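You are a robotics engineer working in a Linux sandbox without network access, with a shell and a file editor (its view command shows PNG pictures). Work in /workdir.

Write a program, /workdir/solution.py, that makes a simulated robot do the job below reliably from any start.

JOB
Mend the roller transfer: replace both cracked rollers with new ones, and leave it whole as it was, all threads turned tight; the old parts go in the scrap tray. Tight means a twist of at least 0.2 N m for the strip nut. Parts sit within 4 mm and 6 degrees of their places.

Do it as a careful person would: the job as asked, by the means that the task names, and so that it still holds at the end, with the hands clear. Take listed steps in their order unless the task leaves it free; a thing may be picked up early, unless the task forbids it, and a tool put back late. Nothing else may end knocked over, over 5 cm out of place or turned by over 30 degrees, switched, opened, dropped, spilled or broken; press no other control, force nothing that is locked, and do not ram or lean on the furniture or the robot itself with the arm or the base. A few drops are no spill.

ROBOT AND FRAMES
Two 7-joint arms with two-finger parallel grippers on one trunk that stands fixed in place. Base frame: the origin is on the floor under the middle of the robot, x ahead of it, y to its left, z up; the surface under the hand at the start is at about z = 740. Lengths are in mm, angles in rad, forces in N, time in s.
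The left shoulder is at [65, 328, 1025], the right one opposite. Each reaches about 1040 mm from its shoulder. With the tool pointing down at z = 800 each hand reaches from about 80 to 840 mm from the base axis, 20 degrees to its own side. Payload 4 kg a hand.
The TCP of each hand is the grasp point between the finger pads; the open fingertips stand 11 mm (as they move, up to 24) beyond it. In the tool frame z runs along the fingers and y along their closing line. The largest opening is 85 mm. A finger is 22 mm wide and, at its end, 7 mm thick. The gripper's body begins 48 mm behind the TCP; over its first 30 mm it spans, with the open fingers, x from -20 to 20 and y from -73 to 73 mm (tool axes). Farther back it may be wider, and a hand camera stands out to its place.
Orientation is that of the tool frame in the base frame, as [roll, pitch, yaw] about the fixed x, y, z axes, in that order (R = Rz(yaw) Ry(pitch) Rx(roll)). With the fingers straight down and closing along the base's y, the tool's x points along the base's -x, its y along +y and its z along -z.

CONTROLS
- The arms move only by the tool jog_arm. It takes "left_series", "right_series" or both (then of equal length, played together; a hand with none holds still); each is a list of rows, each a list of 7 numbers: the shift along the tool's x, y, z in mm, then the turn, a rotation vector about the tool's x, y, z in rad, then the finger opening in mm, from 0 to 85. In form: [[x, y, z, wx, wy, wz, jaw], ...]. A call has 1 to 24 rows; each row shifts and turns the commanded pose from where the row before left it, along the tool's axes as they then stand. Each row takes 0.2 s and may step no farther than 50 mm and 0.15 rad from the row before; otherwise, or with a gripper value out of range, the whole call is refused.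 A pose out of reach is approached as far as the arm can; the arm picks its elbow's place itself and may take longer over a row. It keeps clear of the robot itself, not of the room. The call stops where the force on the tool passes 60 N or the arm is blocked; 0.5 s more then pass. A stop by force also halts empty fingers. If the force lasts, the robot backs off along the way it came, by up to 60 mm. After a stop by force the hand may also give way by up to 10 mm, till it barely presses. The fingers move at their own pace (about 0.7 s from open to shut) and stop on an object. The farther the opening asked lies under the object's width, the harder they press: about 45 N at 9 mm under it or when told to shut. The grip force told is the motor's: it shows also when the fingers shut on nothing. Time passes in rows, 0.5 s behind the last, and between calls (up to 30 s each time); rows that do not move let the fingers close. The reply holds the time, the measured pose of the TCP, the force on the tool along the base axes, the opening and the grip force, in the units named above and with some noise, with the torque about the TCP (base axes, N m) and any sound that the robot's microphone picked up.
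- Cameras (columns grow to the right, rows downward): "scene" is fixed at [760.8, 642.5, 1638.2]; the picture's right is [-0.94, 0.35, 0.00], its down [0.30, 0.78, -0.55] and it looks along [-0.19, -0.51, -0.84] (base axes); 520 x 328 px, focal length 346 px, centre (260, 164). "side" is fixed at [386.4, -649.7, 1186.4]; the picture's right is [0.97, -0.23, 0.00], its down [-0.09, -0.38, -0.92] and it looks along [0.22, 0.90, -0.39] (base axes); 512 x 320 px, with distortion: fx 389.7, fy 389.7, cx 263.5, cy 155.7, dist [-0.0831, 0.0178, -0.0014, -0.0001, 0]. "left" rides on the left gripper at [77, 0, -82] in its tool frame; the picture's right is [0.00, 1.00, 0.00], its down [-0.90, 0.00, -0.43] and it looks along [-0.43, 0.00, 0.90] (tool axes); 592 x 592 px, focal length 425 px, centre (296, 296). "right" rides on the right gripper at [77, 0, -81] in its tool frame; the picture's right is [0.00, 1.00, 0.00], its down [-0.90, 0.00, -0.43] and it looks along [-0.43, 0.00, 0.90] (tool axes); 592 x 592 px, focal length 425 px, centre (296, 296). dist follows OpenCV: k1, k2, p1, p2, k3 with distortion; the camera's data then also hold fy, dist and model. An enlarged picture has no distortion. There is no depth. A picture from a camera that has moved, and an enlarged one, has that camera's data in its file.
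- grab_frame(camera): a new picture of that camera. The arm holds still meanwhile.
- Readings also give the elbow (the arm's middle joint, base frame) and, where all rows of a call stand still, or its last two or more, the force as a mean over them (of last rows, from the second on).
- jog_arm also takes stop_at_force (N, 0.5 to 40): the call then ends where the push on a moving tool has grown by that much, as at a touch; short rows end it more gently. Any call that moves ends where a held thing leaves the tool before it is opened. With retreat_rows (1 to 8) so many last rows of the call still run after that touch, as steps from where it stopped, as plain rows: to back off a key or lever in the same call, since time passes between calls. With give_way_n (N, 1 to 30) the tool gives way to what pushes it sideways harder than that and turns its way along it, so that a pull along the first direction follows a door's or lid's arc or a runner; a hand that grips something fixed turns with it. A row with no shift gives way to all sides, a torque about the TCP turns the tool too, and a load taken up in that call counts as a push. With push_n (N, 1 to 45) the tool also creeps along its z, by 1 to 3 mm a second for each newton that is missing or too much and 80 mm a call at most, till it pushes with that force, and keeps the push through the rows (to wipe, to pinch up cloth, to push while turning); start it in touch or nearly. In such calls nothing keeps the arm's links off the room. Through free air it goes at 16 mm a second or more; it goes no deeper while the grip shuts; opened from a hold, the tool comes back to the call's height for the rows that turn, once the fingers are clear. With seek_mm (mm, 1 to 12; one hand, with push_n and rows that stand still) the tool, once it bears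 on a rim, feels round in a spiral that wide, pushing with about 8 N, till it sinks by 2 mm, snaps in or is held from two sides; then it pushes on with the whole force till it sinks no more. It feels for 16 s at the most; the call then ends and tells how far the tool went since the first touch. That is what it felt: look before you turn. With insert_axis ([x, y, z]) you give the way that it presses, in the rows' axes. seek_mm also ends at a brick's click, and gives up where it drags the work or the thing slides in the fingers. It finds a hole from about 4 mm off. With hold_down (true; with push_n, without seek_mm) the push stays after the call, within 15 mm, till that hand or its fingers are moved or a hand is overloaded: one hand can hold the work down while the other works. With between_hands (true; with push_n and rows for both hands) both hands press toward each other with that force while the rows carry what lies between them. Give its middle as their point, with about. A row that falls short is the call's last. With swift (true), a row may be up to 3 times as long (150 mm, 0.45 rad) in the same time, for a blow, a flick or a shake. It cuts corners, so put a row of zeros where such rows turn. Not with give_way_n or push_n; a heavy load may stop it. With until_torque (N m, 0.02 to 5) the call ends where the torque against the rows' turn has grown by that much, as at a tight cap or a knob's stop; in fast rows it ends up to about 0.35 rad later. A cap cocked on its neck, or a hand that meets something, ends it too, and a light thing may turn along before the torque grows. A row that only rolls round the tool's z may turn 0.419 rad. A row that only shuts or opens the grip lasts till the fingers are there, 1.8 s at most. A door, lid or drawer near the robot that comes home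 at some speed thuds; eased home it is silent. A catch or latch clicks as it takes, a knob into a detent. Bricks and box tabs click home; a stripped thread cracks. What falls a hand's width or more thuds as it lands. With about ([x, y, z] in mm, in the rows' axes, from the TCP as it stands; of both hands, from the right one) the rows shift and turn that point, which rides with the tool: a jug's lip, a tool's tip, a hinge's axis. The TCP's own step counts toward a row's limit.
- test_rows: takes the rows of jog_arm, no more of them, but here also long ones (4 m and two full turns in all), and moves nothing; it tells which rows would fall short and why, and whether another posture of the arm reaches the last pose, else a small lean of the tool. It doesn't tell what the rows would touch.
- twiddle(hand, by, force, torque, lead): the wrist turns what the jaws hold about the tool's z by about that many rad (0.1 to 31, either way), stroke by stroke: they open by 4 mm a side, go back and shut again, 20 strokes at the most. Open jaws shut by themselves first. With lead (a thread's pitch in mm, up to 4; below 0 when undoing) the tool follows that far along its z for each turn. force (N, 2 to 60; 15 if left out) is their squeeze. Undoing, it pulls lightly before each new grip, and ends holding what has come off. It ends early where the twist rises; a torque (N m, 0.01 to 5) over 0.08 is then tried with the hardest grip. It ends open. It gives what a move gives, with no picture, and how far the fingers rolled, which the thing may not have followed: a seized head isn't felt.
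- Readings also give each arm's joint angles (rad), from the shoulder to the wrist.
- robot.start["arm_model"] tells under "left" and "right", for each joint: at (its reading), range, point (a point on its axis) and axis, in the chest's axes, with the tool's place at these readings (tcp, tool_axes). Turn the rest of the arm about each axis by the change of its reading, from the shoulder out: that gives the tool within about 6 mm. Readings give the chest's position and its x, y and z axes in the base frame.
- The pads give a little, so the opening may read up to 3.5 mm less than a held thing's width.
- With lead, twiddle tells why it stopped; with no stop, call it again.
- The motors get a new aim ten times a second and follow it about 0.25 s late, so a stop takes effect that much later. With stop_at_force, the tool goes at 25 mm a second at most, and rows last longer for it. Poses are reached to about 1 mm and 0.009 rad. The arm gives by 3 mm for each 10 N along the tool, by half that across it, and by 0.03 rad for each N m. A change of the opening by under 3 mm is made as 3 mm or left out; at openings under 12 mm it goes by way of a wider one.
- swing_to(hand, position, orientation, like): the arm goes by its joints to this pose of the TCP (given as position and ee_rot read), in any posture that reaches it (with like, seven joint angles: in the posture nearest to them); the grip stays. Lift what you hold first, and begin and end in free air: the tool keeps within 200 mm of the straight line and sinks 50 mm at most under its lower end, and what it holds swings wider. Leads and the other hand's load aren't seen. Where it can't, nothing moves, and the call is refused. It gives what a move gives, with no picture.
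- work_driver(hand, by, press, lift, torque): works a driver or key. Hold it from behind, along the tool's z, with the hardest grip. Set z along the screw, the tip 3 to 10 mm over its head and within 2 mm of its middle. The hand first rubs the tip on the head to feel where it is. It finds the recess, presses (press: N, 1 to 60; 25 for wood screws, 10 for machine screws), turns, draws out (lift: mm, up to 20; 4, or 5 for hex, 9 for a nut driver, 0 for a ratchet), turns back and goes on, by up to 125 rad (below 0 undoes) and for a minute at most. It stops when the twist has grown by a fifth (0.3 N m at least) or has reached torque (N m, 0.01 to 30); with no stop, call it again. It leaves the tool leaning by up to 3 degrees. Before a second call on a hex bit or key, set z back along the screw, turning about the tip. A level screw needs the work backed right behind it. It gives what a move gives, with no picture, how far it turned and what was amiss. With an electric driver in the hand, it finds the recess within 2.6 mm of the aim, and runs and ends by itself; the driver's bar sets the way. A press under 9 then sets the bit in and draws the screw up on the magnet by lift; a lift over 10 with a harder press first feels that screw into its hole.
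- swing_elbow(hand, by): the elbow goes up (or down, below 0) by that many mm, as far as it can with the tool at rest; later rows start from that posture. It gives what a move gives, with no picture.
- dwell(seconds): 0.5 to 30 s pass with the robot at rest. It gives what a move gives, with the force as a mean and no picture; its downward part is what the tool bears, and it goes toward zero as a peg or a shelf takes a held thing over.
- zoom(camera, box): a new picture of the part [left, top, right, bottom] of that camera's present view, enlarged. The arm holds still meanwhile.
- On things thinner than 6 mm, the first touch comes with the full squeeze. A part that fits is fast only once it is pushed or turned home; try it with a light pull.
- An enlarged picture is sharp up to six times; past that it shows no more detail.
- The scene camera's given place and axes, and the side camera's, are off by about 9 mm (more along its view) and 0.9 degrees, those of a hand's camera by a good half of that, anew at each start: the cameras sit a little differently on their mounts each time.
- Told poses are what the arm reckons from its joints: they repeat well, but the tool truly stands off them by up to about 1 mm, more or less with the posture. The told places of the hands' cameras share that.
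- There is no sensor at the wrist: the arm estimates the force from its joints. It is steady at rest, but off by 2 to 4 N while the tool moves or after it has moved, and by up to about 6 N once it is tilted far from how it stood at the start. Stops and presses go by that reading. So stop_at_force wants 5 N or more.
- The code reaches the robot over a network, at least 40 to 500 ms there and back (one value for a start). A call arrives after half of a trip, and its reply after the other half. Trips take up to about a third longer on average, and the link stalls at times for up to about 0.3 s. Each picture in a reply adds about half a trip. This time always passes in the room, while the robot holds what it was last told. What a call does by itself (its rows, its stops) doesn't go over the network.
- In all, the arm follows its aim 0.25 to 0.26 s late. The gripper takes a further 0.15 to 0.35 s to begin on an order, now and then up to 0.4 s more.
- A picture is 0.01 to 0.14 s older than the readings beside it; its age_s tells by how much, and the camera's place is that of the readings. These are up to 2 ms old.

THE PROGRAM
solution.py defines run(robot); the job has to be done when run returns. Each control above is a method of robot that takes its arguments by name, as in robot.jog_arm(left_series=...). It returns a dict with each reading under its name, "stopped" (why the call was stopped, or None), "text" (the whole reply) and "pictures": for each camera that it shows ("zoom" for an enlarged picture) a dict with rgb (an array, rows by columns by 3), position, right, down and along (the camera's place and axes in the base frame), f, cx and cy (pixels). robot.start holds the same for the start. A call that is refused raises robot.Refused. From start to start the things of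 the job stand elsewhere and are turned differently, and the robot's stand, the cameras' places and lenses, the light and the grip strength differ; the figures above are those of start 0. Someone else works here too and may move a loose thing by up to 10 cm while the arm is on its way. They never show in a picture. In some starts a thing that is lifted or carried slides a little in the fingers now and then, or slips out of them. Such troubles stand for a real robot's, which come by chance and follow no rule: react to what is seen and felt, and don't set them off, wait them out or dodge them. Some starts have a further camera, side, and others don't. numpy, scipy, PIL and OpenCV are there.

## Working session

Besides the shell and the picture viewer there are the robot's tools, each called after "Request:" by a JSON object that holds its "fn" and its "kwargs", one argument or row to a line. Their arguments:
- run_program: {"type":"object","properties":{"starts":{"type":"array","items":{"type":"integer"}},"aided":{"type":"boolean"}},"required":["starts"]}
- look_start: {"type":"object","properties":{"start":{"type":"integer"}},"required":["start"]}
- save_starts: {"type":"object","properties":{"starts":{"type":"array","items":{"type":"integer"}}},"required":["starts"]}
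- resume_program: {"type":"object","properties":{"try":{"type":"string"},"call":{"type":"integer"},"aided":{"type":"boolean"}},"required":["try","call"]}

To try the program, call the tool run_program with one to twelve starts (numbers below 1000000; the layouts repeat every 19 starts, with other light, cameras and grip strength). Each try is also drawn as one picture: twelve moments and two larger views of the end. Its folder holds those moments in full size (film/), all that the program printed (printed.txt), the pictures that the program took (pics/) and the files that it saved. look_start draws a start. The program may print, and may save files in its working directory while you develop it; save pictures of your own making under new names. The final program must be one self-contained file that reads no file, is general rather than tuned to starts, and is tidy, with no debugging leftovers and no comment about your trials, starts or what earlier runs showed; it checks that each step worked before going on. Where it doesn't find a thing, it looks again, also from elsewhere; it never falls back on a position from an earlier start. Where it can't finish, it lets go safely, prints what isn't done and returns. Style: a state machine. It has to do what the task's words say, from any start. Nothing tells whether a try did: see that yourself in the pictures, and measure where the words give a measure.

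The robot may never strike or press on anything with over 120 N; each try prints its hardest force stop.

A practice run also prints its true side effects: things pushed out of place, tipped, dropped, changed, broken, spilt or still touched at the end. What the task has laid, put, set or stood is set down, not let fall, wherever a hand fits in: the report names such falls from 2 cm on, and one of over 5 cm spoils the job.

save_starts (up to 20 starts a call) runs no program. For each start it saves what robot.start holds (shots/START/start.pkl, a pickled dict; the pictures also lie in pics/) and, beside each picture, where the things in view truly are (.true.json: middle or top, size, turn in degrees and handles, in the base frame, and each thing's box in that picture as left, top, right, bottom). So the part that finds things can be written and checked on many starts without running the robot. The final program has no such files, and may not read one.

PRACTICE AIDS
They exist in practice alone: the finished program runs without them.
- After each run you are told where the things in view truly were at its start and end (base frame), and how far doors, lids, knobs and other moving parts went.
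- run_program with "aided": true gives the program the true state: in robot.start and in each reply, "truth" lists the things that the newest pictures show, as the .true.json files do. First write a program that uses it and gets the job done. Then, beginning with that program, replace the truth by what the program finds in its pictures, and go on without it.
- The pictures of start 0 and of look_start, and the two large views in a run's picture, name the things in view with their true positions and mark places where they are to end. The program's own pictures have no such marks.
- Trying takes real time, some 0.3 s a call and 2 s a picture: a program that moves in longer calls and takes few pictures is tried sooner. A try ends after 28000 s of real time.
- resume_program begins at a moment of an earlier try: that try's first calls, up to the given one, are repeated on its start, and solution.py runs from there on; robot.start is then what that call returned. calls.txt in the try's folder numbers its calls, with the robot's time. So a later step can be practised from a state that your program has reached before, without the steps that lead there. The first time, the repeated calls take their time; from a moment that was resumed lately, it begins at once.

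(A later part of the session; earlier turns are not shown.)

```bash
cd /workdir && cat dev/debug.py && cat dev/chaos.py && cat /tmp/plan.py && cat dev/off.py && ls runs | tail -30
```

```text
# ================= DEBUG LAYER (development only)
import pickle, time, traceback, os
np.set_printoptions(precision=2, suppress=True, linewidth=200)
import builtins
def print(*a):
    t = ' '.join(str(x) for x in a)
    with open('log.txt', 'a') as f: f.write(t + '\n')
    if not t.startswith((' ', 'STATE')): builtins.print(t)
DBG = dict(n=0, calls=0, truth=None, tag='')
def _tw(p): return np.r_[p.p, np.degrees(rotvec(p.R))]
class Tap:
    def __init__(s, robot): s._r = robot; s.start = robot.start; s.Refused = robot.Refused
    def __getattr__(s, name):
        f = getattr(s._r, name)
        def g(**k):
            DBG['calls'] += 1
            try: r = f(**k)
            except s.Refused as e: print('   REFUSED', name, e); raise
            if r.get('truth') is not None and name in ('grab_frame', 'zoom'): DBG['truth'] = r['truth']
            if 'time' in r: DBG['t'] = r['time']
            if name in ('jog_arm', 'swing_to'):
                h = k.get('hand') or ('left' if 'left_series' in k else 'right')
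                base = ('time', 'left_', 'right_', 'chest', 'left j', 'right j')
                x = [l for l in r['text'].split('\n') if l and not l.startswith(base)]
                opts = {a: b for a, b in k.items() if not a.endswith('series') and a not in ('position', 'orientation', 'like', 'hand')}
                print(f"      #{DBG['calls']} t{r['time']:.0f} {h[0]} {name[:5]} n{len(k.get(h+'_series', []))} {opts or ''} p{r[h+'_position']} F{r[h+'_ft_force']} M{r[h+'_moment']} w{r[h+'_width']}/{r[h+'_finger_force']}", 'q', ' '.join('%.1f' % a for a in r[h+'_joint angles']), str(x)[:150] if x else '')
            return r
        return g
def _wrap(cls, name, after=None, before=None):
    f = getattr(cls, name)
    def g(s, *a, **k):
        if before: before(s, *a, **k)
        r = f(s, *a, **k)
        if after: after(s, r, *a, **k)
        return r
    g.__name__ = name
    setattr(cls, name, g)
TRUE_NAME = {'nut': 'strip nut', 'strip': 'guide strip'}
def _true(kind, p):
    c = [t for t in DBG['truth'] or [] if t['name'] == TRUE_NAME.get(kind, kind) and 'centre' in t]
    if not c: return ''
    t = min(c, key=lambda t: np.linalg.norm(np.array(t['centre']) - p))
    return f"err {p - t['centre']} yaw {t['yaw']} tilt {t['tilt']}"
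def _saved(arm, view, picture):
    DBG['n'] += 1; n = 'v%03d' % DBG['n']
    pickle.dump(dict(picture={k: v for k, v in picture.items() if k != 'rgb'}, png=cv2.imencode('.png', picture['rgb'][..., ::-1])[1].tobytes(), tool=(view.tool.p, view.tool.R), mount=(arm.mount.p, arm.mount.R), width=view.width, gain=arm.gain, truth=DBG['truth'], tag=DBG['tag'], side=arm.side,
                     hold=arm.part and (arm.hold.p, arm.hold.R), transfer=arm.transfer and (arm.transfer.p, arm.transfer.R)), open(n + '.pkl', 'wb'))
    print(f"    {n} #{DBG['calls']} {arm.side[0]} {DBG['tag']} f{view.f:.0f} at {view.tool.p}")
_wrap(Arm, 'view_of', _saved)
_wrap(Arm, 'measure_hold', lambda s, r: print('    HOLD', s.part, r, s.hold.p, 'pitch %.2f yaw %.2f' % (np.degrees(np.arcsin((s.pose @ s.hold).R[2, 0])), np.degrees(np.arcsin(s.hold.R[1, 0]))), _true(s.part.kind.name, (s.pose @ s.hold).p)), lambda s: DBG.update(tag='hold ' + s.part.kind.name))
_wrap(Arm, 'settle', lambda s, r, goal: print('    SETTLED', s.pose.twist_to(goal) * [1, 1, 1, 57.3, 57.3, 57.3]))
_wrap(Job, 'calibrate_camera', lambda s, r, arm: print('    CAL', arm.side, _tw(arm.transfer), CAMERA_MOUNT.twist_to(arm.mount) * [1, 1, 1, 57.3, 57.3, 57.3], arm.gain), lambda s, arm: DBG.update(tag='cal'))
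_wrap(Job, 'look_closely', lambda s, r, part, *a, **k: print('    SEEN', part, r and r.p, r and 'tilt %.0f' % np.degrees(np.arccos(min(r.R[2, 2], 1))), r and _true(part.kind.name, r.p)), lambda s, part, *a, **k: DBG.update(tag='close ' + part.kind.name))
_wrap(Job, 'overview', None, lambda s, *a, **k: DBG.update(tag='overview'))
_wrap(Job, 'locate_tray', lambda s, r, *a: print('    TRAY', r, _tw(s.tray), _true('scrap tray', s.tray.p + UP * 20)))
_wrap(Job, 'lower', lambda s, r, arm, pose: print('    LOWERED', arm.part, round(r, 1)))
_wrap(Job, 'note_seat', lambda s, r, arm, tool: print('    SEAT', arm.part, (tool @ arm.hold).p - arm.transfer.at(arm.part.seat.p)))
_wrap(Job, 'screw_on', None, lambda s: print('    STROKES', s.plan_strokes(s.arm, s.seat_of(s.arm, s.part))))
_wrap(Job, 'free_place', lambda s, r, arm: print('    PLACE', s.transfer.local(r.p), 'yaw %.0f' % np.degrees(r.yaw), 'tool z', arm.tool_for(r).R[:, 2]))
_wrap(Job, 'tighten', lambda s, r, arm, *a: print('    TIGHT', r, arm.read('moment')[2], arm.read('width')))
_wrap(Job, 'take', None, lambda s, arm, grip, short=0: print('    GRIP', arm.side, 'at', grip.tool.local(s.part.pose.p), 'yaw %.0f' % np.degrees(tool_yaw(grip.tool.R)), 'z', grip.tool.R[:, 2], grip.opening, 'short %.1f' % short))
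_fit0 = best_fit
def best_fit(*a, **k):
    r = _fit0(*a, **k); print('      fit', len(a[0]), a[2].__name__, r.pose.p, 'up', r.pose.R[:, 2], 'yaw %.0f' % np.degrees(r.pose.yaw), round(r.support, 2)); return r
class Enough(Exception): pass
def _state(name):
    def before(s):
        DBG['job'] = s
        if DBG.get('t', 0) > DBG.get('cap', 1e9) and name == 'choose_step': raise Enough
        if name != 'choose_step': print(f"STATE {name} {s.part or ''} #{DBG['calls']} t{DBG.get('t', 0):.0f} wall {time.time() - DBG['t0']:.0f}")
    _wrap(Job, name, None, before)
for _n in [n for n in 'go_home choose_step back_off find_the_transfer calibrate find_the_tray look_for_part inspect take_off_nut take_out uncover fetch lay_right drag_clear tip_over park scrap insert grip_nut screw_on check_nut finish'.split() if hasattr(Job, n)]: _state(_n)
def run(robot):
    DBG['t0'] = time.time()
    try: Job(DBG.get('wrap', lambda r: r)(Tap(robot))).run()
    except Enough: print('time cap', [(str(p), p.state) for p in DBG['job'].parts if p.state not in ('seated',)])
    except Exception: print(traceback.format_exc())


# ================= CHAOS LAYER (development only): lets held parts fall
class Chaos:
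    def __init__(s, robot):
        s._r = robot; s.start = robot.start; s.Refused = robot.Refused
        seed = int(abs(sum(robot.start['right_position'])) * 10) + CHAOS_SEED
        s.rng = np.random.default_rng(seed); s.left = None; s.was = None; s.drops = Counter()
        s.chance, DBG['cap'] = chaos_plan(s.rng, robot.start)
        print('chaos', s.chance, DBG['cap'])
    def __getattr__(s, name): return getattr(s._r, name)
    def jog_arm(s, **k):
        job = DBG['job']; part = job.arm and job.arm.part
        if part and job.arm.hold is not s.was and s.left is None:
            p, most = s.chance.get(part.kind.name, (0, 0))
            s.left = s.rng.uniform(15, 330) if s.rng.random() < p and s.drops[part] < most else 1e9
        if not part: s.left = None; return s._r.jog_arm(**k)
        key = job.arm.side + '_series'; rows = k[key]
        for i, row in enumerate(rows):
            s.left -= np.linalg.norm(row[:3])
            if s.left < 0:
                w = job.arm.read('width') + 7
                rows = [list(r) for r in rows[:i + 2]]
                for r in rows[max(i - 1, 0):]: r[6] = w
                s._r.jog_arm(**{**k, key: rows + [[0] * 6 + [w]] * 2})
                s._r.jog_arm(**{key: [[0, 0, -20, 0, 0, 0, w]]})
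                r = dict(s._r.jog_arm(**{key: [[0] * 6 + [0]]}))
                r['stopped'] = 'chaos'; s.drops[part] += 1; s.left = None
                print('chaos drops', part, 'at', job.transfer.local(r[job.arm.side + '_position']).round())
                return r
        return s._r.jog_arm(**k)
DBG['wrap'] = Chaos
Job.TRIES = 30
_fetch = Job.fetch
def fetch(s):
    part = s.part
    if DBG.get('drag') and not getattr(part, 'dragged', 0) and part.pose.p[2] < s.table + part.kind.rest + 4:
        part.dragged = 1
        if s.locate(part, s.worker(part)): return s.drag_clear
    return _fetch(s)
Job.fetch = fetch
CHAOS_SEED = 3
def chaos_plan(rng, start):
    s = start_id(start)
    if s in (0, 2, 3): DBG['tip'] = True; return {}, 1300
    if s in (4, 9, 10): DBG['flip'] = True; return {}, 1400
    return {'white roller': (0.8, 2), 'cracked roller': (0.8, 2)}, 1200
_fetch2 = Job.fetch
def fetch(s):
    part = s.part
    if DBG.get('tip') and part.kind is STRIP and getattr(part, 'tips', 0) < 3:
        if s.locate(part, s.worker(part)) and not part.tipped:
            part.tips = getattr(part, 'tips', 0) + 1
            pose = level(part.pose.p, part.pose.yaw)
            for side in (pose, pose.turned(np.pi)):
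                beside = side.at([[x, y, 0] for x in range(-145, 146, 10) for y in (0, 12, 24)])
                if s.relief().heights(beside).max() <= s.table and s.draw(side.at([0, 11, 6]), side.R[:, 1] * s.DRAG, (1, 3)):
                    print('    FORCED TIP'); return s.look_for_part
    if DBG.get('flip') and part.kind is NUT and getattr(part, 'flips', 0) < 4:
        if s.locate(part, s.worker(part)):
            if part.pose.R[2, 2] < -0.9: part.flips = 9
            else:
                part.flips = getattr(part, 'flips', 0) + 1
                part.pose = part.pose.nudged([0, 0, 5, np.pi, 0, 0])
                print('    FORCED FLIP'); return s.lay_right
    return _fetch2(s)
Job.fetch = fetch
# offline helpers
import pickle, glob, sys, time, os
for f in ('a_base','b_view','c_fit','d_parts','e_arm','f_job'): exec(open(f'/workdir/src/{f}.py').read())
np.set_printoptions(precision=2, suppress=True, linewidth=200)
def load(run,n):
    d=pickle.load(open(f'/workdir/runs/{run}/v{n:03d}.pkl' if isinstance(n,int) else n,'rb'))
    p=dict(d['picture']); p['rgb']=cv2.imdecode(np.frombuffer(d['png'],np.uint8),1)[...,::-1]
    v=View(p,Pose(*d['tool']),Pose(*d['mount']),d['width'],d['gain']); v.d=d; v.raw=p['rgb']; v.name=f'{run} {n if isinstance(n,int) else n[-8:-4]}'
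    v.transfer=d['transfer'] and Pose(*d['transfer']); return v
def views(pattern,tag):
    for f in sorted(glob.glob(f'/workdir/runs/{pattern}/v*.pkl')):
        if pickle.load(open(f,'rb'))['tag'].startswith(tag): yield load(f.split('/')[-2],f)
def true(v,name,near):
    c=[t for t in v.d['truth'] or [] if t['name']==name and 'centre' in t]
    return min(c,key=lambda t:np.linalg.norm(np.array(t['centre'])-near)) if c else None
def draw(v,items=(),size=480):
    scale=size/v.rgb.shape[0]
    im=(255*(v.rgb.clip(0,255)/255)**.75).astype(np.uint8)[...,::-1]; im=cv2.resize(im,(size,size),interpolation=cv2.INTER_CUBIC)
    for pose,model in items:
        e=placed(pose,model(pose.local(v.camera.p)))[:,0]
        for u,s in zip(v.project(e),v.sees(e)):
            if abs(u).max()<5000: cv2.circle(im,tuple(int(round(c)) for c in (u*scale-.5)*16),16,(0,0,255) if s else (255,0,0),-1,cv2.LINE_AA,4)
    return label(im,v.name+' '+v.d['tag'])
def sheet(ims,cols,name='/workdir/v/t.png'):
    ims=list(ims)
    while len(ims)%cols: ims.append(np.zeros_like(ims[0]))
    cv2.imwrite(name,np.vstack([np.hstack(ims[i:i+cols]) for i in range(0,len(ims),cols)]))
def label(im,t,y=16):
    im=im.copy(); cv2.putText(im,t,(4,y),0,0.5,(0,255,255),1); return im
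def tw(p): return np.r_[p.p,np.degrees(rotvec(p.R))]
if __name__=='__main__' and len(sys.argv)>3 and sys.argv[0].endswith('off.py'):
    sheet([draw(load(a.split(':')[0],int(n)),size=int(sys.argv[2])) for a in sys.argv[3:] for n in a.split(':')[1].split(',')],int(sys.argv[1]))
014_start11
014_start13
014_start14
014_start16
014_start17
014_start18
014_start5
014_start6
014_start7
014_start8
015_start0
015_start10
015_start12
015_start15
015_start2
015_start3
015_start4
015_start9
016_start19
016_start20
016_start21
016_start22
016_start23
016_start24
016_start25
016_start26
016_start27
016_start28
016_start29
016_start30
```

```bash
cd /workdir && grep -v '^      ' runs/016_start22/log.txt | grep -v '^    v' | cut -c1-200 | sed -n 1,200p
```

```text
STATE go_home  #0 t0 wall 0
STATE find_the_transfer  #2 t16 wall 15
STATE calibrate  #8 t31 wall 46
    CAL right [669.57   0.08 739.55   0.     0.    -0.09] [ 3.29  3.63 -1.11  0.34  0.35 -0.15] [0.9  0.9  0.95]
STATE calibrate  #22 t50 wall 78
    CAL left [670.18   0.01 740.07   0.     0.    -0.02] [-6.81  1.62 -4.54  0.24  0.08 -0.21] [0.79 0.8  0.86]
STATE find_the_tray  #38 t74 wall 115
    TRAY 0 [641.13 337.55 739.78   0.     0.   -11.1 ] 
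STATE look_for_part white roller (x +0, y +66) #40 t77 wall 122
    SEEN white roller (x +0, y +66) [ 699.09 -316.43  765.7 ] tilt 0 
STATE look_for_part white roller (x +0, y -66) #47 t92 wall 144
    SEEN white roller (x +0, y -66) [ 699.24 -263.46  764.22] tilt 1 
STATE take_off_nut nut (x -69, y +0) #53 t102 wall 160
    HOLD nut (x -69, y +0) True [ 0.17  0.21 20.26] pitch -0.05 yaw 0.02 
    SEAT nut (x -69, y +0) [ 0.1  -0.26  6.18]
STATE park nut (x -69, y +0) #81 t222 wall 339
    PLACE [-238.    46.     7.5] yaw -0 tool z [ 0.  0. -1.]
    LOWERED nut (x -69, y +0) 0.1
STATE take_off_nut nut (x +69, y +0) #85 t233 wall 355
    HOLD nut (x +69, y +0) True [-0.12  0.21 21.85] pitch 0.13 yaw -0.00 
    SEAT nut (x +69, y +0) [-0.08  0.03  5.85]
STATE park nut (x +69, y +0) #143 t404 wall 608
    PLACE [-238.   -46.     7.5] yaw -90 tool z [-0.   -0.25 -0.97]
park: the nut (x +69, y +0) has slipped out of the fingers
STATE back_off nut (x +69, y +0) #144 t406 wall 612
STATE look_for_part nut (x +69, y +0) #146 t409 wall 614
    SEEN nut (x +69, y +0) None None None
    SEEN nut (x +69, y +0) None None None
    SEEN nut (x +69, y +0) None None None
    SEEN nut (x +69, y +0) None None None
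STATE take_out strip (x -69, y +0) #210 t514 wall 752
    GRIP left at [ 0.   -0.   23.22] yaw -90 z [-0.   -0.3  -0.96] 28.0 short 0.0
    HOLD strip (x -69, y +0) True [ 0.41  0.15 22.85] pitch 0.35 yaw -0.09 
    SEAT strip (x -69, y +0) [-0.71 -0.33  0.18]
STATE park strip (x -69, y +0) #219 t530 wall 770
    PLACE [-184.   -0.    6.] yaw -90 tool z [-0.   -0.28 -0.96]
    LOWERED strip (x -69, y +0) 0.2
STATE take_out strip (x +69, y +0) #223 t538 wall 780
    GRIP left at [-0.   -0.   24.87] yaw -90 z [-0.   -0.43 -0.9 ] 28.0 short 0.0
    HOLD strip (x +69, y +0) True [ 0.03  0.16 24.56] pitch 0.16 yaw 0.02 
    SEAT strip (x +69, y +0) [-0.22 -0.32  0.4 ]
STATE park strip (x +69, y +0) #231 t552 wall 797
    PLACE [-146.    0.    6.] yaw -90 tool z [ 0.   -0.43 -0.9 ]
    LOWERED strip (x +69, y +0) 0.4
STATE take_out cracked roller (x +0, y +66) #235 t562 wall 809
    TRAY 0 [640.83 337.47 739.92   0.     0.   -11.15] 
    GRIP left at [ 0.  0. 18.] yaw -0 z [ 0.  0. -1.] 37.0 short 0.0
STATE scrap cracked roller (x +0, y +66) #241 t576 wall 824
    LOWERED cracked roller (x +0, y +66) 0.1
STATE look_for_part cracked roller (x +0, y +66) #248 t589 wall 840
    TRAY 1 [640.86 337.23 740.22   0.     0.   -11.13] 
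STATE look_for_part nut (x +69, y +0) #250 t591 wall 845
    SEEN nut (x +69, y +0) None None None
    SEEN nut (x +69, y +0) None None None
    SEEN nut (x +69, y +0) None None None
STATE take_out cracked roller (x +0, y -66) #302 t690 wall 979
    TRAY 1 [640.83 337.49 739.98   0.     0.   -11.12] 
    GRIP left at [ 0.   -0.   17.93] yaw -0 z [ 0.15 -0.   -0.99] 37.0 short 0.0
STATE scrap cracked roller (x +0, y -66) #309 t705 wall 998
    LOWERED cracked roller (x +0, y -66) -0.3
STATE look_for_part cracked roller (x +0, y -66) #315 t718 wall 1016
    TRAY 2 [640.89 337.34 740.12   0.     0.   -11.12] 
STATE look_for_part nut (x +69, y +0) #317 t720 wall 1021
    SEEN nut (x +69, y +0) None None None
    SEEN nut (x +69, y +0) None None None
    SEEN nut (x +69, y +0) None None None
STATE uncover nut (x +69, y +0) #370 t818 wall 1168
STATE take_out white roller (x +0, y -22) #370 t818 wall 1168
    GRIP right at [ 0.63  0.06 17.48] yaw -0 z [ 0.  0. -1.] 37.0 short 0.0
STATE park white roller (x +0, y -22) #377 t834 wall 1186
    PLACE [-278.   -0.   13.] yaw -0 tool z [ 0.  0. -1.]
    LOWERED white roller (x +0, y -22) -0.4
STATE look_for_part nut (x +69, y +0) #381 t843 wall 1197
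    SEEN nut (x +69, y +0) [695.03  -1.27 757.99] tilt 90 
STATE lay_right nut (x +69, y +0) #389 t854 wall 1222
    GRIP right at [-5.22  1.77 22.2 ] yaw -99 z [ 0.06  0.38 -0.92] 32.0 short 0.0
STATE park nut (x +69, y +0) #396 t875 wall 1243
    PLACE [-238.   -44.     7.5] yaw -90 tool z [-0.   -0.78 -0.62]
    LOWERED nut (x +69, y +0) 10.7
park: something is in the way under the nut (x +69, y +0)
STATE back_off nut (x +69, y +0) #400 t882 wall 1256
STATE park nut (x +69, y +0) #400 t882 wall 1256
    PLACE [-238.   -88.     7.5] yaw 90 tool z [ 0.    0.78 -0.62]
park: the right hand did not get where it was sent
STATE back_off nut (x +69, y +0) #403 t888 wall 1268
STATE park nut (x +69, y +0) #406 t901 wall 1286
    PLACE [-282.   -46.     7.5] yaw 180 tool z [-0.78  0.   -0.62]
    LOWERED nut (x +69, y +0) 13.0
park: something is in the way under the nut (x +69, y +0)
STATE back_off nut (x +69, y +0) #412 t913 wall 1305
STATE park nut (x +69, y +0) #412 t913 wall 1305
    PLACE [-238.  -132.     7.5] yaw 90 tool z [ 0.    0.78 -0.62]
    LOWERED nut (x +69, y +0) 13.2
park: something is in the way under the nut (x +69, y +0)
STATE back_off nut (x +69, y +0) #416 t921 wall 1318
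STATE park nut (x +69, y +0) #416 t921 wall 1318
    PLACE [-290.   -90.     7.5] yaw -90 tool z [-0.   -0.78 -0.62]
park: the right hand did not get where it was sent
STATE back_off nut (x +69, y +0) #419 t928 wall 1329
STATE park nut (x +69, y +0) #422 t936 wall 1343
    PLACE [-334.   -44.     7.5] yaw -90 tool z [-0.   -0.78 -0.62]
    LOWERED nut (x +69, y +0) 16.4
park: something is in the way under the nut (x +69, y +0)
STATE back_off nut (x +69, y +0) #426 t945 wall 1358
STATE park nut (x +69, y +0) #426 t945 wall 1358
    PLACE [-218.  -176.     7.5] yaw 90 tool z [ 0.    0.78 -0.62]
park: the right hand did not get where it was sent
STATE finish nut (x +69, y +0) #429 t952 wall 1369
STATE back_off nut (x +69, y +0) #433 t961 wall 1380
Not done: the nut (x -69, y +0) is lying, the nut (x +69, y +0) is lost, the strip (x -69, y +0) is lying, the strip (x +69, y +0) is lying, the white roller (x +0, y +66) is lying, the white roller (
```

```bash
cd /workdir && awk '/STATE look_for_part nut.*#381/,/#403 /' runs/016_start22/log.txt | cut -c1-230 | head -60
```

```text
STATE look_for_part nut (x +69, y +0) #381 t843 wall 1197
      #382 t846 r jog_a n9  p[650.2, -13.3, 897.5] F[-0.2, -0.1, 0.7] M[0.14, -0.04, 0.15] w85.0/0.0 q 0.4 0.8 -0.4 1.2 0.5 1.0 -0.9 
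    v120 #383 r close nut f425 at [649.89 -12.99 897.26]
      #384 t848 r jog_a n1  p[689.1, -2.0, 898.4] F[0.2, 0.9, -0.7] M[0.09, -0.01, 0.05] w85.0/0.0 q 0.4 0.9 -0.4 1.0 0.5 1.1 -0.8 
    v121 #385 r close nut f425 at [688.64  -1.62 898.09]
    v122 #386 r close nut f2566 at [688.53  -1.63 897.89]
      fit 1 nut_model [695.41  -0.3  765.02] up [ 0.57 -0.81 -0.11] yaw 174 0.64
      #387 t854 r jog_a n4  p[688.4, -75.7, 889.1] F[-0.2, 0.1, 1.3] M[-0.03, -0.11, -0.07] w85.0/0.1 q -0.2 0.9 -0.8 1.4 0.3 0.5 -0.5 
    v123 #388 r close nut f425 at [688.23 -74.98 888.89]
    v124 #389 r close nut f2566 at [688.23 -74.98 888.89]
      fit 2 nut_model [695.03  -1.27 757.99] up [ 0.59 -0.81 -0.  ] yaw -144 0.78
    SEEN nut (x +69, y +0) [695.03  -1.27 757.99] tilt 90 
STATE lay_right nut (x +69, y +0) #389 t854 wall 1222
      #390 t862 r jog_a n7  p[450.8, 5.0, 1017.5] F[0.6, 0.2, -2.0] M[-0.03, -0.14, 0.25] w85.0/0.1 q 0.5 0.4 -0.5 1.5 0.5 1.1 -1.1 
    v125 #391 r overview f425 at [ 450.45    6.02 1017.44]
    GRIP right at [-5.22  1.77 22.2 ] yaw -99 z [ 0.06  0.38 -0.92] 32.0 short 0.0
      #392 t867 r jog_a n17  p[694.1, -15.0, 804.6] F[-0.2, -0.1, 1.7] M[0.09, -0.02, -0.01] w31.6/0.0 q 0.2 1.1 -0.3 1.0 -0.1 0.9 -2.0 
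      #393 t870 r jog_a n10 {'stop_at_force': 7.0} p[694.0, -14.7, 775.4] F[0.1, 0.9, 1.0] M[-0.06, 0.01, 0.06] w31.6/0.0 q 0.2 1.1 -0.3 1.0 -0.1 0.9 -1.9 
      #394 t871 r jog_a n1  p[694.1, -14.7, 775.7] F[0.3, 0.9, 1.7] M[-0.07, 0.04, 0.07] w24.2/46.2 q 0.2 1.1 -0.3 1.0 -0.1 0.9 -1.9 
      #395 t874 r jog_a n10 {'stop_at_force': 25} p[694.1, -15.1, 805.1] F[1.6, 0.0, -1.7] M[0.12, 0.22, 0.07] w24.2/46.5 q 0.2 1.1 -0.3 1.0 -0.1 0.9 -2.0 
      #396 t875 r jog_a n3  p[693.4, -15.5, 863.5] F[-0.9, 0.2, 0.1] M[-0.03, -0.08, 0.02] w24.2/45.8 q 0.2 1.0 -0.3 0.9 -0.1 1.0 -2.0 
STATE park nut (x +69, y +0) #396 t875 wall 1243
    PLACE [-238.   -44.     7.5] yaw -90 tool z [-0.   -0.78 -0.62]
      #397 t878 r jog_a n13  p[433.8, -30.7, 788.4] F[-0.8, 0.9, -3.2] M[-0.38, -0.29, 0.32] w15.2/45.1 q 1.0 1.2 0.1 0.9 0.4 1.7 -2.6 
      #398 t880 r jog_a n10 {'stop_at_force': 7.0} p[433.8, -31.0, 776.1] F[-0.9, 1.7, -1.9] M[-0.45, -0.26, 0.37] w15.2/45.8 q 1.0 1.3 0.1 0.9 0.4 1.7 -2.6 ["stopped in row 8 (right hand): the force on the tool changed by as much
      #399 t882 r jog_a n5 {'stop_at_force': 7.0} p[433.8, -30.9, 776.0] F[-0.6, 1.2, -1.8] M[-0.4, -0.19, 0.32] w14.8/45.7 q 1.0 1.3 0.1 0.9 0.4 1.7 -2.6 ["stopped in row 3 (right hand): the force on the tool changed by as much a
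    LOWERED nut (x +69, y +0) 10.7
      #400 t882 r jog_a n1  p[433.5, -31.4, 795.5] F[-0.3, 1.5, -3.9] M[-0.36, -0.16, 0.3] w14.8/45.8 q 1.0 1.2 0.1 0.9 0.4 1.7 -2.6 
park: something is in the way under the nut (x +69, y +0)
STATE back_off nut (x +69, y +0) #400 t882 wall 1256
STATE park nut (x +69, y +0) #400 t882 wall 1256
    PLACE [-238.   -88.     7.5] yaw 90 tool z [ 0.    0.78 -0.62]
      #401 t887 r jog_a n24  p[433.4, -69.9, 846.2] F[-0.2, 1.6, -0.5] M[0.01, -0.33, 0.02] w14.8/46.3 q 0.8 0.7 -0.2 2.5 2.4 1.0 -3.1 ['right hand out of reach, approached as far as the arm can: row 17 (row 17: joint 4, 7 at its 
      #402 t888 r jog_a n5  p[433.6, -69.8, 845.9] F[-0.4, 0.4, -0.9] M[0.11, -0.43, 0.19] w14.8/45.7 q 0.8 0.7 -0.2 2.5 2.4 1.0 -3.1 ['right hand out of reach, approached as far as the arm can: row 1 (row 1: joint 4, 7 at its end
      #403 t888 r jog_a n10  p[434.3, -68.9, 845.7] F[-1.5, 1.2, -1.9] M[-0.02, -0.57, 0.08] w14.8/45.7 q 0.8 0.7 -0.2 2.5 2.4 1.0 -3.1 ['right hand out of reach, approached as far as the arm can: row 1 (row 1: joint 4, 7 at its e
```

```bash
cd /workdir && grep -v '^      ' runs/016_start21/log.txt | grep -v '^    v' | cut -c1-200 | awk '/STATE fetch white/,/STATE fetch strip/' | head -90
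```

```text
STATE fetch white roller (x +0, y +66) #168 t462 wall 684
    SEEN white roller (x +0, y +66) [ 599.33 -267.3   769.09] tilt 0 
    GRIP right at [ 0.  0. 18.] yaw 0 z [ 0.  0. -1.] 37.0 short 0.0
STATE insert white roller (x +0, y +66) #177 t480 wall 703
    HOLD white roller (x +0, y +66) True [ 4.25  0.78 17.34] pitch 0.12 yaw -0.13 
    SETTLED [-0.07  0.62 -0.39  0.09 -0.18  0.19]
    LOWERED white roller (x +0, y +66) 21.1
    HOLD white roller (x +0, y +66) True [ 4.24  0.78 17.39] pitch -0.21 yaw -0.21 
    SETTLED [-0.44  0.31  1.18 -0.21 -0.08 -0.02]
    LOWERED white roller (x +0, y +66) 20.8
    HOLD white roller (x +0, y +66) True [ 4.23  0.76 17.34] pitch 0.13 yaw -0.27 
    SETTLED [-0.13  0.94  0.07  0.38 -0.01  0.16]
    LOWERED white roller (x +0, y +66) 20.5
    HOLD white roller (x +0, y +66) True [ 4.22  0.77 17.29] pitch 0.01 yaw -0.29 
    SETTLED [ 0.   -0.17 -0.77  0.04 -0.01 -0.23]
    LOWERED white roller (x +0, y +66) 21.4
    HOLD white roller (x +0, y +66) True [ 4.19  0.77 17.26] pitch -0.40 yaw -0.34 
    SETTLED [ 0.24  0.03  0.22 -0.03 -0.12  0.23]
    LOWERED white roller (x +0, y +66) 19.5
insert: the white roller (x +0, y +66) does not go into its place
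STATE back_off white roller (x +0, y +66) #223 t527 wall 770
STATE park white roller (x +0, y +66) #223 t527 wall 770
    PLACE [-280.   92.   13.] yaw 0 tool z [ 0.02  0.   -1.  ]
    LOWERED white roller (x +0, y +66) 4.8
STATE fetch white roller (x +0, y +66) #228 t538 wall 783
    SEEN white roller (x +0, y +66) [287.18 137.27 752.87] tilt 0 
    GRIP left at [ 0.  0. 18.] yaw 1 z [ 0.  0. -1.] 37.0 short 0.0
STATE insert white roller (x +0, y +66) #239 t559 wall 805
    HOLD white roller (x +0, y +66) True [ 2.26  1.08 16.66] pitch 0.48 yaw -0.18 
    SETTLED [-0.13  0.09 -0.33 -0.1   0.04 -0.29]
    LOWERED white roller (x +0, y +66) 1.3
STATE look_for_part white roller (x +0, y +66) #249 t573 wall 822
    SEEN white roller (x +0, y +66) [568.36 114.52 778.35] tilt 0 
STATE fetch white roller (x +0, y -66) #253 t577 wall 826
    SEEN white roller (x +0, y -66) [ 598.84 -214.68  767.89] tilt 0 
    GRIP right at [ 0.  0. 18.] yaw 0 z [ 0.  0. -1.] 37.0 short 0.0
STATE insert white roller (x +0, y -66) #263 t598 wall 848
    HOLD white roller (x +0, y -66) True [ 4.72  0.81 17.79] pitch 0.10 yaw -0.06 
    SETTLED [ 0.45 -0.6  -0.12  0.09 -0.1   0.24]
    LOWERED white roller (x +0, y -66) 20.8
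    HOLD white roller (x +0, y -66) True [ 4.75  0.81 17.66] pitch 0.01 yaw -0.14 
    SETTLED [ 1.05  0.28 -0.18  0.09  0.11  0.15]
    LOWERED white roller (x +0, y -66) 20.6
    HOLD white roller (x +0, y -66) True [ 4.66  0.81 17.75] pitch -0.87 yaw -0.28 
    SETTLED [-0.17 -0.01  0.01 -0.2   0.23 -0.01]
    LOWERED white roller (x +0, y -66) 20.6
    HOLD white roller (x +0, y -66) True [ 4.66  0.81 17.71] pitch 0.08 yaw -0.28 
    SETTLED [ 0.47  0.08 -0.42 -0.09  0.26 -0.06]
    LOWERED white roller (x +0, y -66) 20.0
    HOLD white roller (x +0, y -66) True [ 4.69  0.78 17.56] pitch -1.34 yaw -0.43 
    SETTLED [-0.64 -0.5   0.04 -0.08  0.02  0.15]
    LOWERED white roller (x +0, y -66) 20.3
insert: the white roller (x +0, y -66) does not go into its place
STATE back_off white roller (x +0, y -66) #311 t645 wall 913
STATE park white roller (x +0, y -66) #311 t645 wall 913
    PLACE [-280.   92.   13.] yaw 0 tool z [ 0.05  0.   -1.  ]
    LOWERED white roller (x +0, y -66) 4.6
STATE fetch white roller (x +0, y -66) #316 t656 wall 927
    SEEN white roller (x +0, y -66) [287.14 138.93 752.76] tilt 0 
    GRIP left at [ 0.  0. 18.] yaw 1 z [ 0.  0. -1.] 37.0 short 0.0
STATE insert white roller (x +0, y -66) #327 t678 wall 951
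    HOLD white roller (x +0, y -66) True [ 2.47  1.04 17.17] pitch 0.39 yaw -0.42 
    SETTLED [-0.08 -0.08 -0.84  0.32  0.29 -0.04]
    LOWERED white roller (x +0, y -66) 0.8
STATE look_for_part white roller (x +0, y -66) #337 t693 wall 971
    SEEN white roller (x +0, y -66) [569.94 -17.92 778.32] tilt 0 
STATE fetch strip (x +69, y +0) #341 t698 wall 977
```

```bash
cd /workdir && grep -v '^      ' runs/016_start26/log.txt | grep -v '^    v' | cut -c1-200 | awk '/STATE fetch strip/,/STATE fetch nut/' | head -90
```

```text
STATE fetch strip (x +69, y +0) #215 t546 wall 769
    SEEN strip (x +69, y +0) [506.15  99.82 746.18] tilt 0 
STATE lay_right strip (x +69, y +0) #221 t558 wall 781
    GRIP left at [-43.5  -0.   20. ] yaw -90 z [-0. -0. -1.] 28.0 short 0.0
STATE park strip (x +69, y +0) #228 t575 wall 800
    PLACE [-118.   -6.    6.] yaw -90 tool z [-0. -0. -1.]
    LOWERED strip (x +69, y +0) -1.0
STATE fetch strip (x +69, y +0) #232 t583 wall 810
    SEEN strip (x +69, y +0) [501.33  93.51 745.87] tilt 0 
    GRIP left at [ 0.   -0.   23.22] yaw -90 z [-0.   -0.3  -0.96] 28.0 short 0.0
fetch: the fingers met something on their way to the strip
STATE back_off strip (x +69, y +0) #239 t594 wall 821
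STATE look_for_part strip (x +69, y +0) #241 t601 wall 827
    SEEN strip (x +69, y +0) [501.44  93.46 746.5 ] tilt 0 
STATE fetch strip (x +69, y +0) #245 t604 wall 833
    SEEN strip (x +69, y +0) [501.3   93.51 746.1 ] tilt 0 
    GRIP left at [ 0.   -0.   23.22] yaw -90 z [-0.   -0.3  -0.96] 28.0 short 0.0
fetch: the fingers met something on their way to the strip
STATE back_off strip (x +69, y +0) #252 t615 wall 845
STATE look_for_part strip (x +69, y +0) #254 t622 wall 851
    SEEN strip (x +69, y +0) [501.32  93.46 745.87] tilt 0 
STATE fetch strip (x +69, y +0) #258 t625 wall 857
    SEEN strip (x +69, y +0) [501.27  93.48 746.14] tilt 0 
STATE lay_right strip (x +69, y +0) #262 t630 wall 863
    GRIP left at [ 0. -0. 20.] yaw -90 z [-0. -0. -1.] 28.0 short 0.0
lay_right: the fingers met something on their way to the strip
STATE back_off strip (x +69, y +0) #268 t642 wall 876
STATE look_for_part strip (x +69, y +0) #270 t649 wall 882
    SEEN strip (x +69, y +0) [502.42 181.01 746.33] tilt 0 
STATE fetch strip (x +69, y +0) #278 t659 wall 898
    SEEN strip (x +69, y +0) [502.53 181.02 746.67] tilt 0 
    GRIP left at [ 0.   -0.   23.22] yaw -90 z [-0.   -0.3  -0.96] 28.0 short 0.0
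STATE insert strip (x +69, y +0) #286 t672 wall 913
    HOLD strip (x +69, y +0) True [-0.09 -0.22 24.26] pitch 0.44 yaw 0.44 
    SETTLED [ 0.07  0.    0.67  0.1  -0.33 -0.05]
    LOWERED strip (x +69, y +0) 0.5
STATE look_for_part strip (x +69, y +0) #297 t689 wall 936
    SEEN strip (x +69, y +0) [689.31  99.55 792.51] tilt 0 
STATE fetch strip (x -69, y +0) #301 t692 wall 942
    SEEN strip (x -69, y +0) [437.18 100.1  746.72] tilt 0 
    GRIP left at [ 0.    0.   23.22] yaw -91 z [-0.   -0.3  -0.96] 28.0 short 0.0
STATE insert strip (x -69, y +0) #309 t706 wall 958
    HOLD strip (x -69, y +0) True [-0.82 -0.22 22.92] pitch 0.24 yaw 0.42 
    SETTLED [ 0.27  0.05 -0.36 -0.04  0.16 -0.09]
    LOWERED strip (x -69, y +0) -0.0
STATE look_for_part strip (x -69, y +0) #317 t718 wall 976
    SEEN strip (x -69, y +0) [551.97  99.39 792.03] tilt 0 
STATE fetch nut (x +69, y +0) #321 t722 wall 982
```

```bash
cd /workdir && grep -h "HOLD white" runs/01[3-6]_start*/log.txt | awk '{print}' | sed 's/.*True//' | awk '{printf "%s | ", $0} NR%3==0 {print ""}' | cut -c1-200 | head -50; grep -n "hold white" runs/016_start21/log.txt | head -14
```

```text
 [ 1.86  0.07 17.35] pitch 0.24 yaw 0.20 err [0.79 0.33 1.44] yaw -90.0 tilt 11 |  [ 0.99  0.04 17.6 ] pitch 0.35 yaw 0.11 err [ 1.25 -0.17  1.9 ] yaw -90.0 tilt 11 |  [ 1.13 -0.19 18.55] pitch 0.95 y
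 [ 0.94 -0.18 16.67] pitch 1.16 yaw 0.08 err [ 1.21 -0.2   1.03] yaw -90.0 tilt 8 |  [ 1.84 -0.18 18.74] pitch 0.34 yaw -0.06 err [2.04 0.33 1.56] yaw -90.0 tilt 10 |  [ 1.64 -0.14 17.43] pitch 0.47 y
 [ 2.04  0.59 18.67] pitch 0.02 yaw -0.18 err [ 0.97 -1.55 -0.48] yaw -90.0 tilt 11 |  [ 1.06  0.06 15.87] pitch 0.65 yaw -0.10 err [0.75 1.27 4.99] yaw -90.0 tilt 11 |  [ 0.94  0.06 17.03] pitch 0.26
 [ 2.99 -0.18 15.35] pitch 0.40 yaw -0.02 err [1.26 0.17 3.34] yaw -90.0 tilt 12 |  [ 1.89 -0.19 15.73] pitch 0.42 yaw 0.21 err [ 1.47 -0.13  3.26] yaw -90.0 tilt 11 |  [ 0.56  0.3  17.09] pitch 0.31 
 [ 0.71  0.3  15.46] pitch 0.15 yaw 0.31 err [0.87 0.19 1.73] yaw -90.0 tilt 11 |  [ 1.84 -0.19 16.6 ] pitch 0.46 yaw 0.27 err [1.19 1.21 0.8 ] yaw -90.0 tilt 11 |  [ 0.09 -0.21 17.84] pitch 0.16 yaw 
 [ 0.7   0.3  16.46] pitch 0.32 yaw 0.06 err [-1.04 -0.15  2.12] yaw -90.0 tilt 11 |  [ 2.62  0.25 19.53] pitch 0.15 yaw -0.02 err [ 0.92 -0.42  0.78] yaw -90.0 tilt 11 |  [ 0.04  0.57 16.99] pitch -0
 [ 1.1  -0.62 16.69] pitch 0.14 yaw 0.19 err [1.55 0.59 2.12] yaw -90.0 tilt 26 |  [ 0.37 -0.64 17.36] pitch 0.33 yaw 0.01 err [1.13 0.36 2.34] yaw -90.0 tilt 45 |  [ 1.51  0.61 15.83] pitch 0.08 yaw 
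 [-0.54 -0.62 18.61] pitch -0.08 yaw 0.31 err [1.53 1.38 2.09] yaw -91.0 tilt 63 |  [ 1.27 -0.63 16.96] pitch 0.18 yaw -0.10 err [1.28 1.12 1.54] yaw -90.0 tilt 27 |  [ 1.61  0.14 16.79] pitch -0.14 y
 [ 1.34  0.15 17.16] pitch -0.04 yaw -0.02 err [0.97 0.41 1.44] yaw -90.0 tilt 11 |  [ 0.15  0.21 19.16] pitch 0.11 yaw 0.25 err [ 2.79 -0.52 -0.66] yaw -90.0 tilt 11 |  [-0.41  0.2  17.77] pitch 0.15
 [-1.28 -0.5  18.35] pitch 0.76 yaw 0.31 err [ 0.84 -0.1   1.25] yaw -90.0 tilt 12 |  [ 0.95 -0.47 19.61] pitch 0.08 yaw 0.28 err [1.31 0.1  2.09] yaw -90.0 tilt 25 |  [ 0.76 -0.44 17.61] pitch 0.14 y
 [ 0.86 -0.47 17.06] pitch 0.36 yaw 0.10 err [ 1.53 -0.31  0.84] yaw -90.0 tilt 10 |  [ 1.05  0.11 16.43] pitch 0.64 yaw 0.02 err [ 0.06 -0.37  0.43] yaw -90.0 tilt 11 |  [ 0.    0.09 16.96] pitch 0.3
 [ 1.71 -0.26 16.65] pitch -0.01 yaw 0.13 err [ 1.65 -0.06  1.95] yaw 90.0 tilt 81 |  [ 0.84 -0.27 17.84] pitch 0.04 yaw 0.15 err [ 1.6  -0.69  3.76] yaw 91.0 tilt 71 |  [ 2.15  0.89 17.08] pitch 0.34
 [ 2.11  0.89 16.98] pitch -1.02 yaw -0.36 err [ 2.31 -1.11  0.21] yaw 90.0 tilt 169 |  [ 1.29  0.87 18.09] pitch -0.17 yaw -0.04 err [ 1.68 -1.74  1.21] yaw 89.0 tilt 116 |  [ 1.04  0.35 17.03] pitch
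 [ 1.01  0.35 15.95] pitch 0.01 yaw -0.05 err [ 2.7  -0.53  2.74] yaw -90.0 tilt 10 |  [ 1.15  0.07 17.51] pitch 0.29 yaw 0.21 err [ 0.76 -0.19  0.69] yaw -90.0 tilt 12 |  [-0.67  0.06 15.18] pitch 0.
 [ 1.23 -0.4  15.75] pitch 0.48 yaw 0.07 err [ 0.09  0.27 -0.27] yaw -90.0 tilt 35 |  [ 0.55 -0.42 18.11] pitch 0.24 yaw -0.16 err [0.62 0.38 0.69] yaw 90.0 tilt 117 |  [ 1.97  0.23 17.19] pitch -0.22
 [ 1.44  0.22 15.97] pitch -0.19 yaw 0.17 err [ 1.17 -0.29  1.03] yaw 91.0 tilt 62 |  [ 0.26  0.25 16.29] pitch -0.04 yaw 0.10 err [ 1.61 -0.28  1.21] yaw -90.0 tilt 28 |  [ 1.04  0.25 16.8 ] pitch 0.
 [ 0.01  0.14 16.91] pitch 0.25 yaw -0.10 err [ 0.24  0.7  -1.05] yaw -90.0 tilt 11 |  [ 0.72  0.14 17.86] pitch 0.27 yaw -0.02 err [ 0.92 -0.23 -1.96] yaw -90.0 tilt 10 |  [ 1.44  0.56 17.22] pitch 0
 [ 1.41  0.57 16.9 ] pitch -2.55 yaw -0.45 err [ 0.68 -0.99  0.7 ] yaw -90.0 tilt 11 |  [ 1.7   0.56 18.58] pitch 0.40 yaw -0.10 err [ 1.21 -0.52  0.81] yaw -90.0 tilt 12 |  [ 0.82 -0.56 16.13] pitch 
 [ 0.51 -0.6  17.3 ] pitch 0.60 yaw 0.09 err [ 1.06 -0.33  2.21] yaw 90.0 tilt 152 |  [ 2.22  0.26 15.33] pitch 0.16 yaw -0.16 err [ 0.39 -0.37  2.57] yaw -90.0 tilt 11 |  [ 1.94  0.25 16.47] pitch 0.
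 [ 2.38 -0.12 16.88] pitch 2.26 yaw 0.06 err [ 1.53 -0.36  0.35] yaw -90.0 tilt 11 |  [ 3.36 -0.12 19.66] pitch -0.07 yaw -0.19 err [ 1.48 -0.47  1.03] yaw -90.0 tilt 10 |  [ 2.15  0.87 16.73] pitch 0
 [-0.04  0.87 19.42] pitch 0.26 yaw -0.04 err [ 0.98 -0.74  1.18] yaw -90.0 tilt 12 |  [-0.83  0.49 16.39] pitch 0.31 yaw -0.08 err [-1.48  0.02  1.81] yaw -90.0 tilt 11 |  [ 2.57  0.49 18.36] pitch 0
 [ 0.13 -0.34 18.19] pitch 0.23 yaw 0.08  |  [ 0.98 -0.33 17.15] pitch 0.07 yaw -0.16  |  [ 2.05  0.74 17.3 ] pitch 0.43 yaw -0.40  | 
 [ 2.03  0.74 16.8 ] pitch -3.82 yaw -1.11  |  [ 2.28  0.76 16.13] pitch 0.39 yaw -0.39  |  [ 4.25  0.78 17.34] pitch 0.12 yaw -0.13  | 
 [ 4.24  0.78 17.39] pitch -0.21 yaw -0.21  |  [ 4.23  0.76 17.34] pitch 0.13 yaw -0.27  |  [ 4.22  0.77 17.29] pitch 0.01 yaw -0.29  | 
 [ 4.19  0.77 17.26] pitch -0.40 yaw -0.34  |  [ 2.26  1.08 16.66] pitch 0.48 yaw -0.18  |  [ 4.72  0.81 17.79] pitch 0.10 yaw -0.06  | 
 [ 4.75  0.81 17.66] pitch 0.01 yaw -0.14  |  [ 4.66  0.81 17.75] pitch -0.87 yaw -0.28  |  [ 4.66  0.81 17.71] pitch 0.08 yaw -0.28  | 
 [ 4.69  0.78 17.56] pitch -1.34 yaw -0.43  |  [ 2.47  1.04 17.17] pitch 0.39 yaw -0.42  |  [ 2.15 -0.18 15.06] pitch 0.68 yaw -0.01  | 
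 [ 2.7  -0.17 16.96] pitch 0.51 yaw 0.09  |  [ 0.36 -0.06 18.34] pitch 0.21 yaw 0.08  |  [ 1.06 -0.07 17.13] pitch 0.22 yaw 0.07  | 
 [ 1.91 -0.56 17.95] pitch 0.06 yaw 0.21  |  [ 1.27 -0.55 17.69] pitch 0.08 yaw 0.26  |  [ 1.25 -0.55 17.56] pitch -0.66 yaw 0.34  | 
 [ 1.18 -0.03 18.02] pitch 0.02 yaw 0.16  |  [-0.14 -0.06 16.87] pitch 0.03 yaw 0.21  |  [ 2.35 -0.56 17.17] pitch 0.26 yaw -0.13  | 
 [ 1.79 -0.54 17.82] pitch 0.14 yaw -0.11  |  [ 0.83  0.47 16.89] pitch -0.16 yaw -0.04  |  [ 1.1   0.44 16.84] pitch 0.40 yaw -0.17  | 
 [ 1.62  0.64 16.27] pitch -0.03 yaw -0.14  |  [ 2.44  0.65 16.96] pitch 0.32 yaw -0.19  |  [ 2.19  0.19 14.83] pitch -0.35 yaw 0.21  | 
 [ 1.55  0.24 17.98] pitch 0.17 yaw -0.07  | 
264:    v044 #179 r hold white roller f425 at [564.33 114.38 823.57]
277:    v045 #188 r hold white roller f425 at [560.93 116.29 825.25]
290:    v046 #197 r hold white roller f425 at [561.01 115.37 825.23]
303:    v047 #206 r hold white roller f425 at [560.64 115.58 824.92]
315:    v048 #214 r hold white roller f425 at [561.24 115.37 824.55]
358:    v051 #241 l hold white roller f425 at [568.2  113.52 823.  ]
398:    v056 #265 r hold white roller f425 at [565.4  -16.13 827.61]
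411:    v057 #274 r hold white roller f425 at [561.86 -15.97 825.25]
424:    v058 #283 r hold white roller f425 at [560.88 -15.76 826.04]
437:    v059 #292 r hold white roller f425 at [561.02 -15.49 826.45]
451:    v060 #302 r hold white roller f425 at [560.97 -16.4  825.62]
494:    v063 #329 l hold white roller f425 at [569.55 -17.24 823.14]
```

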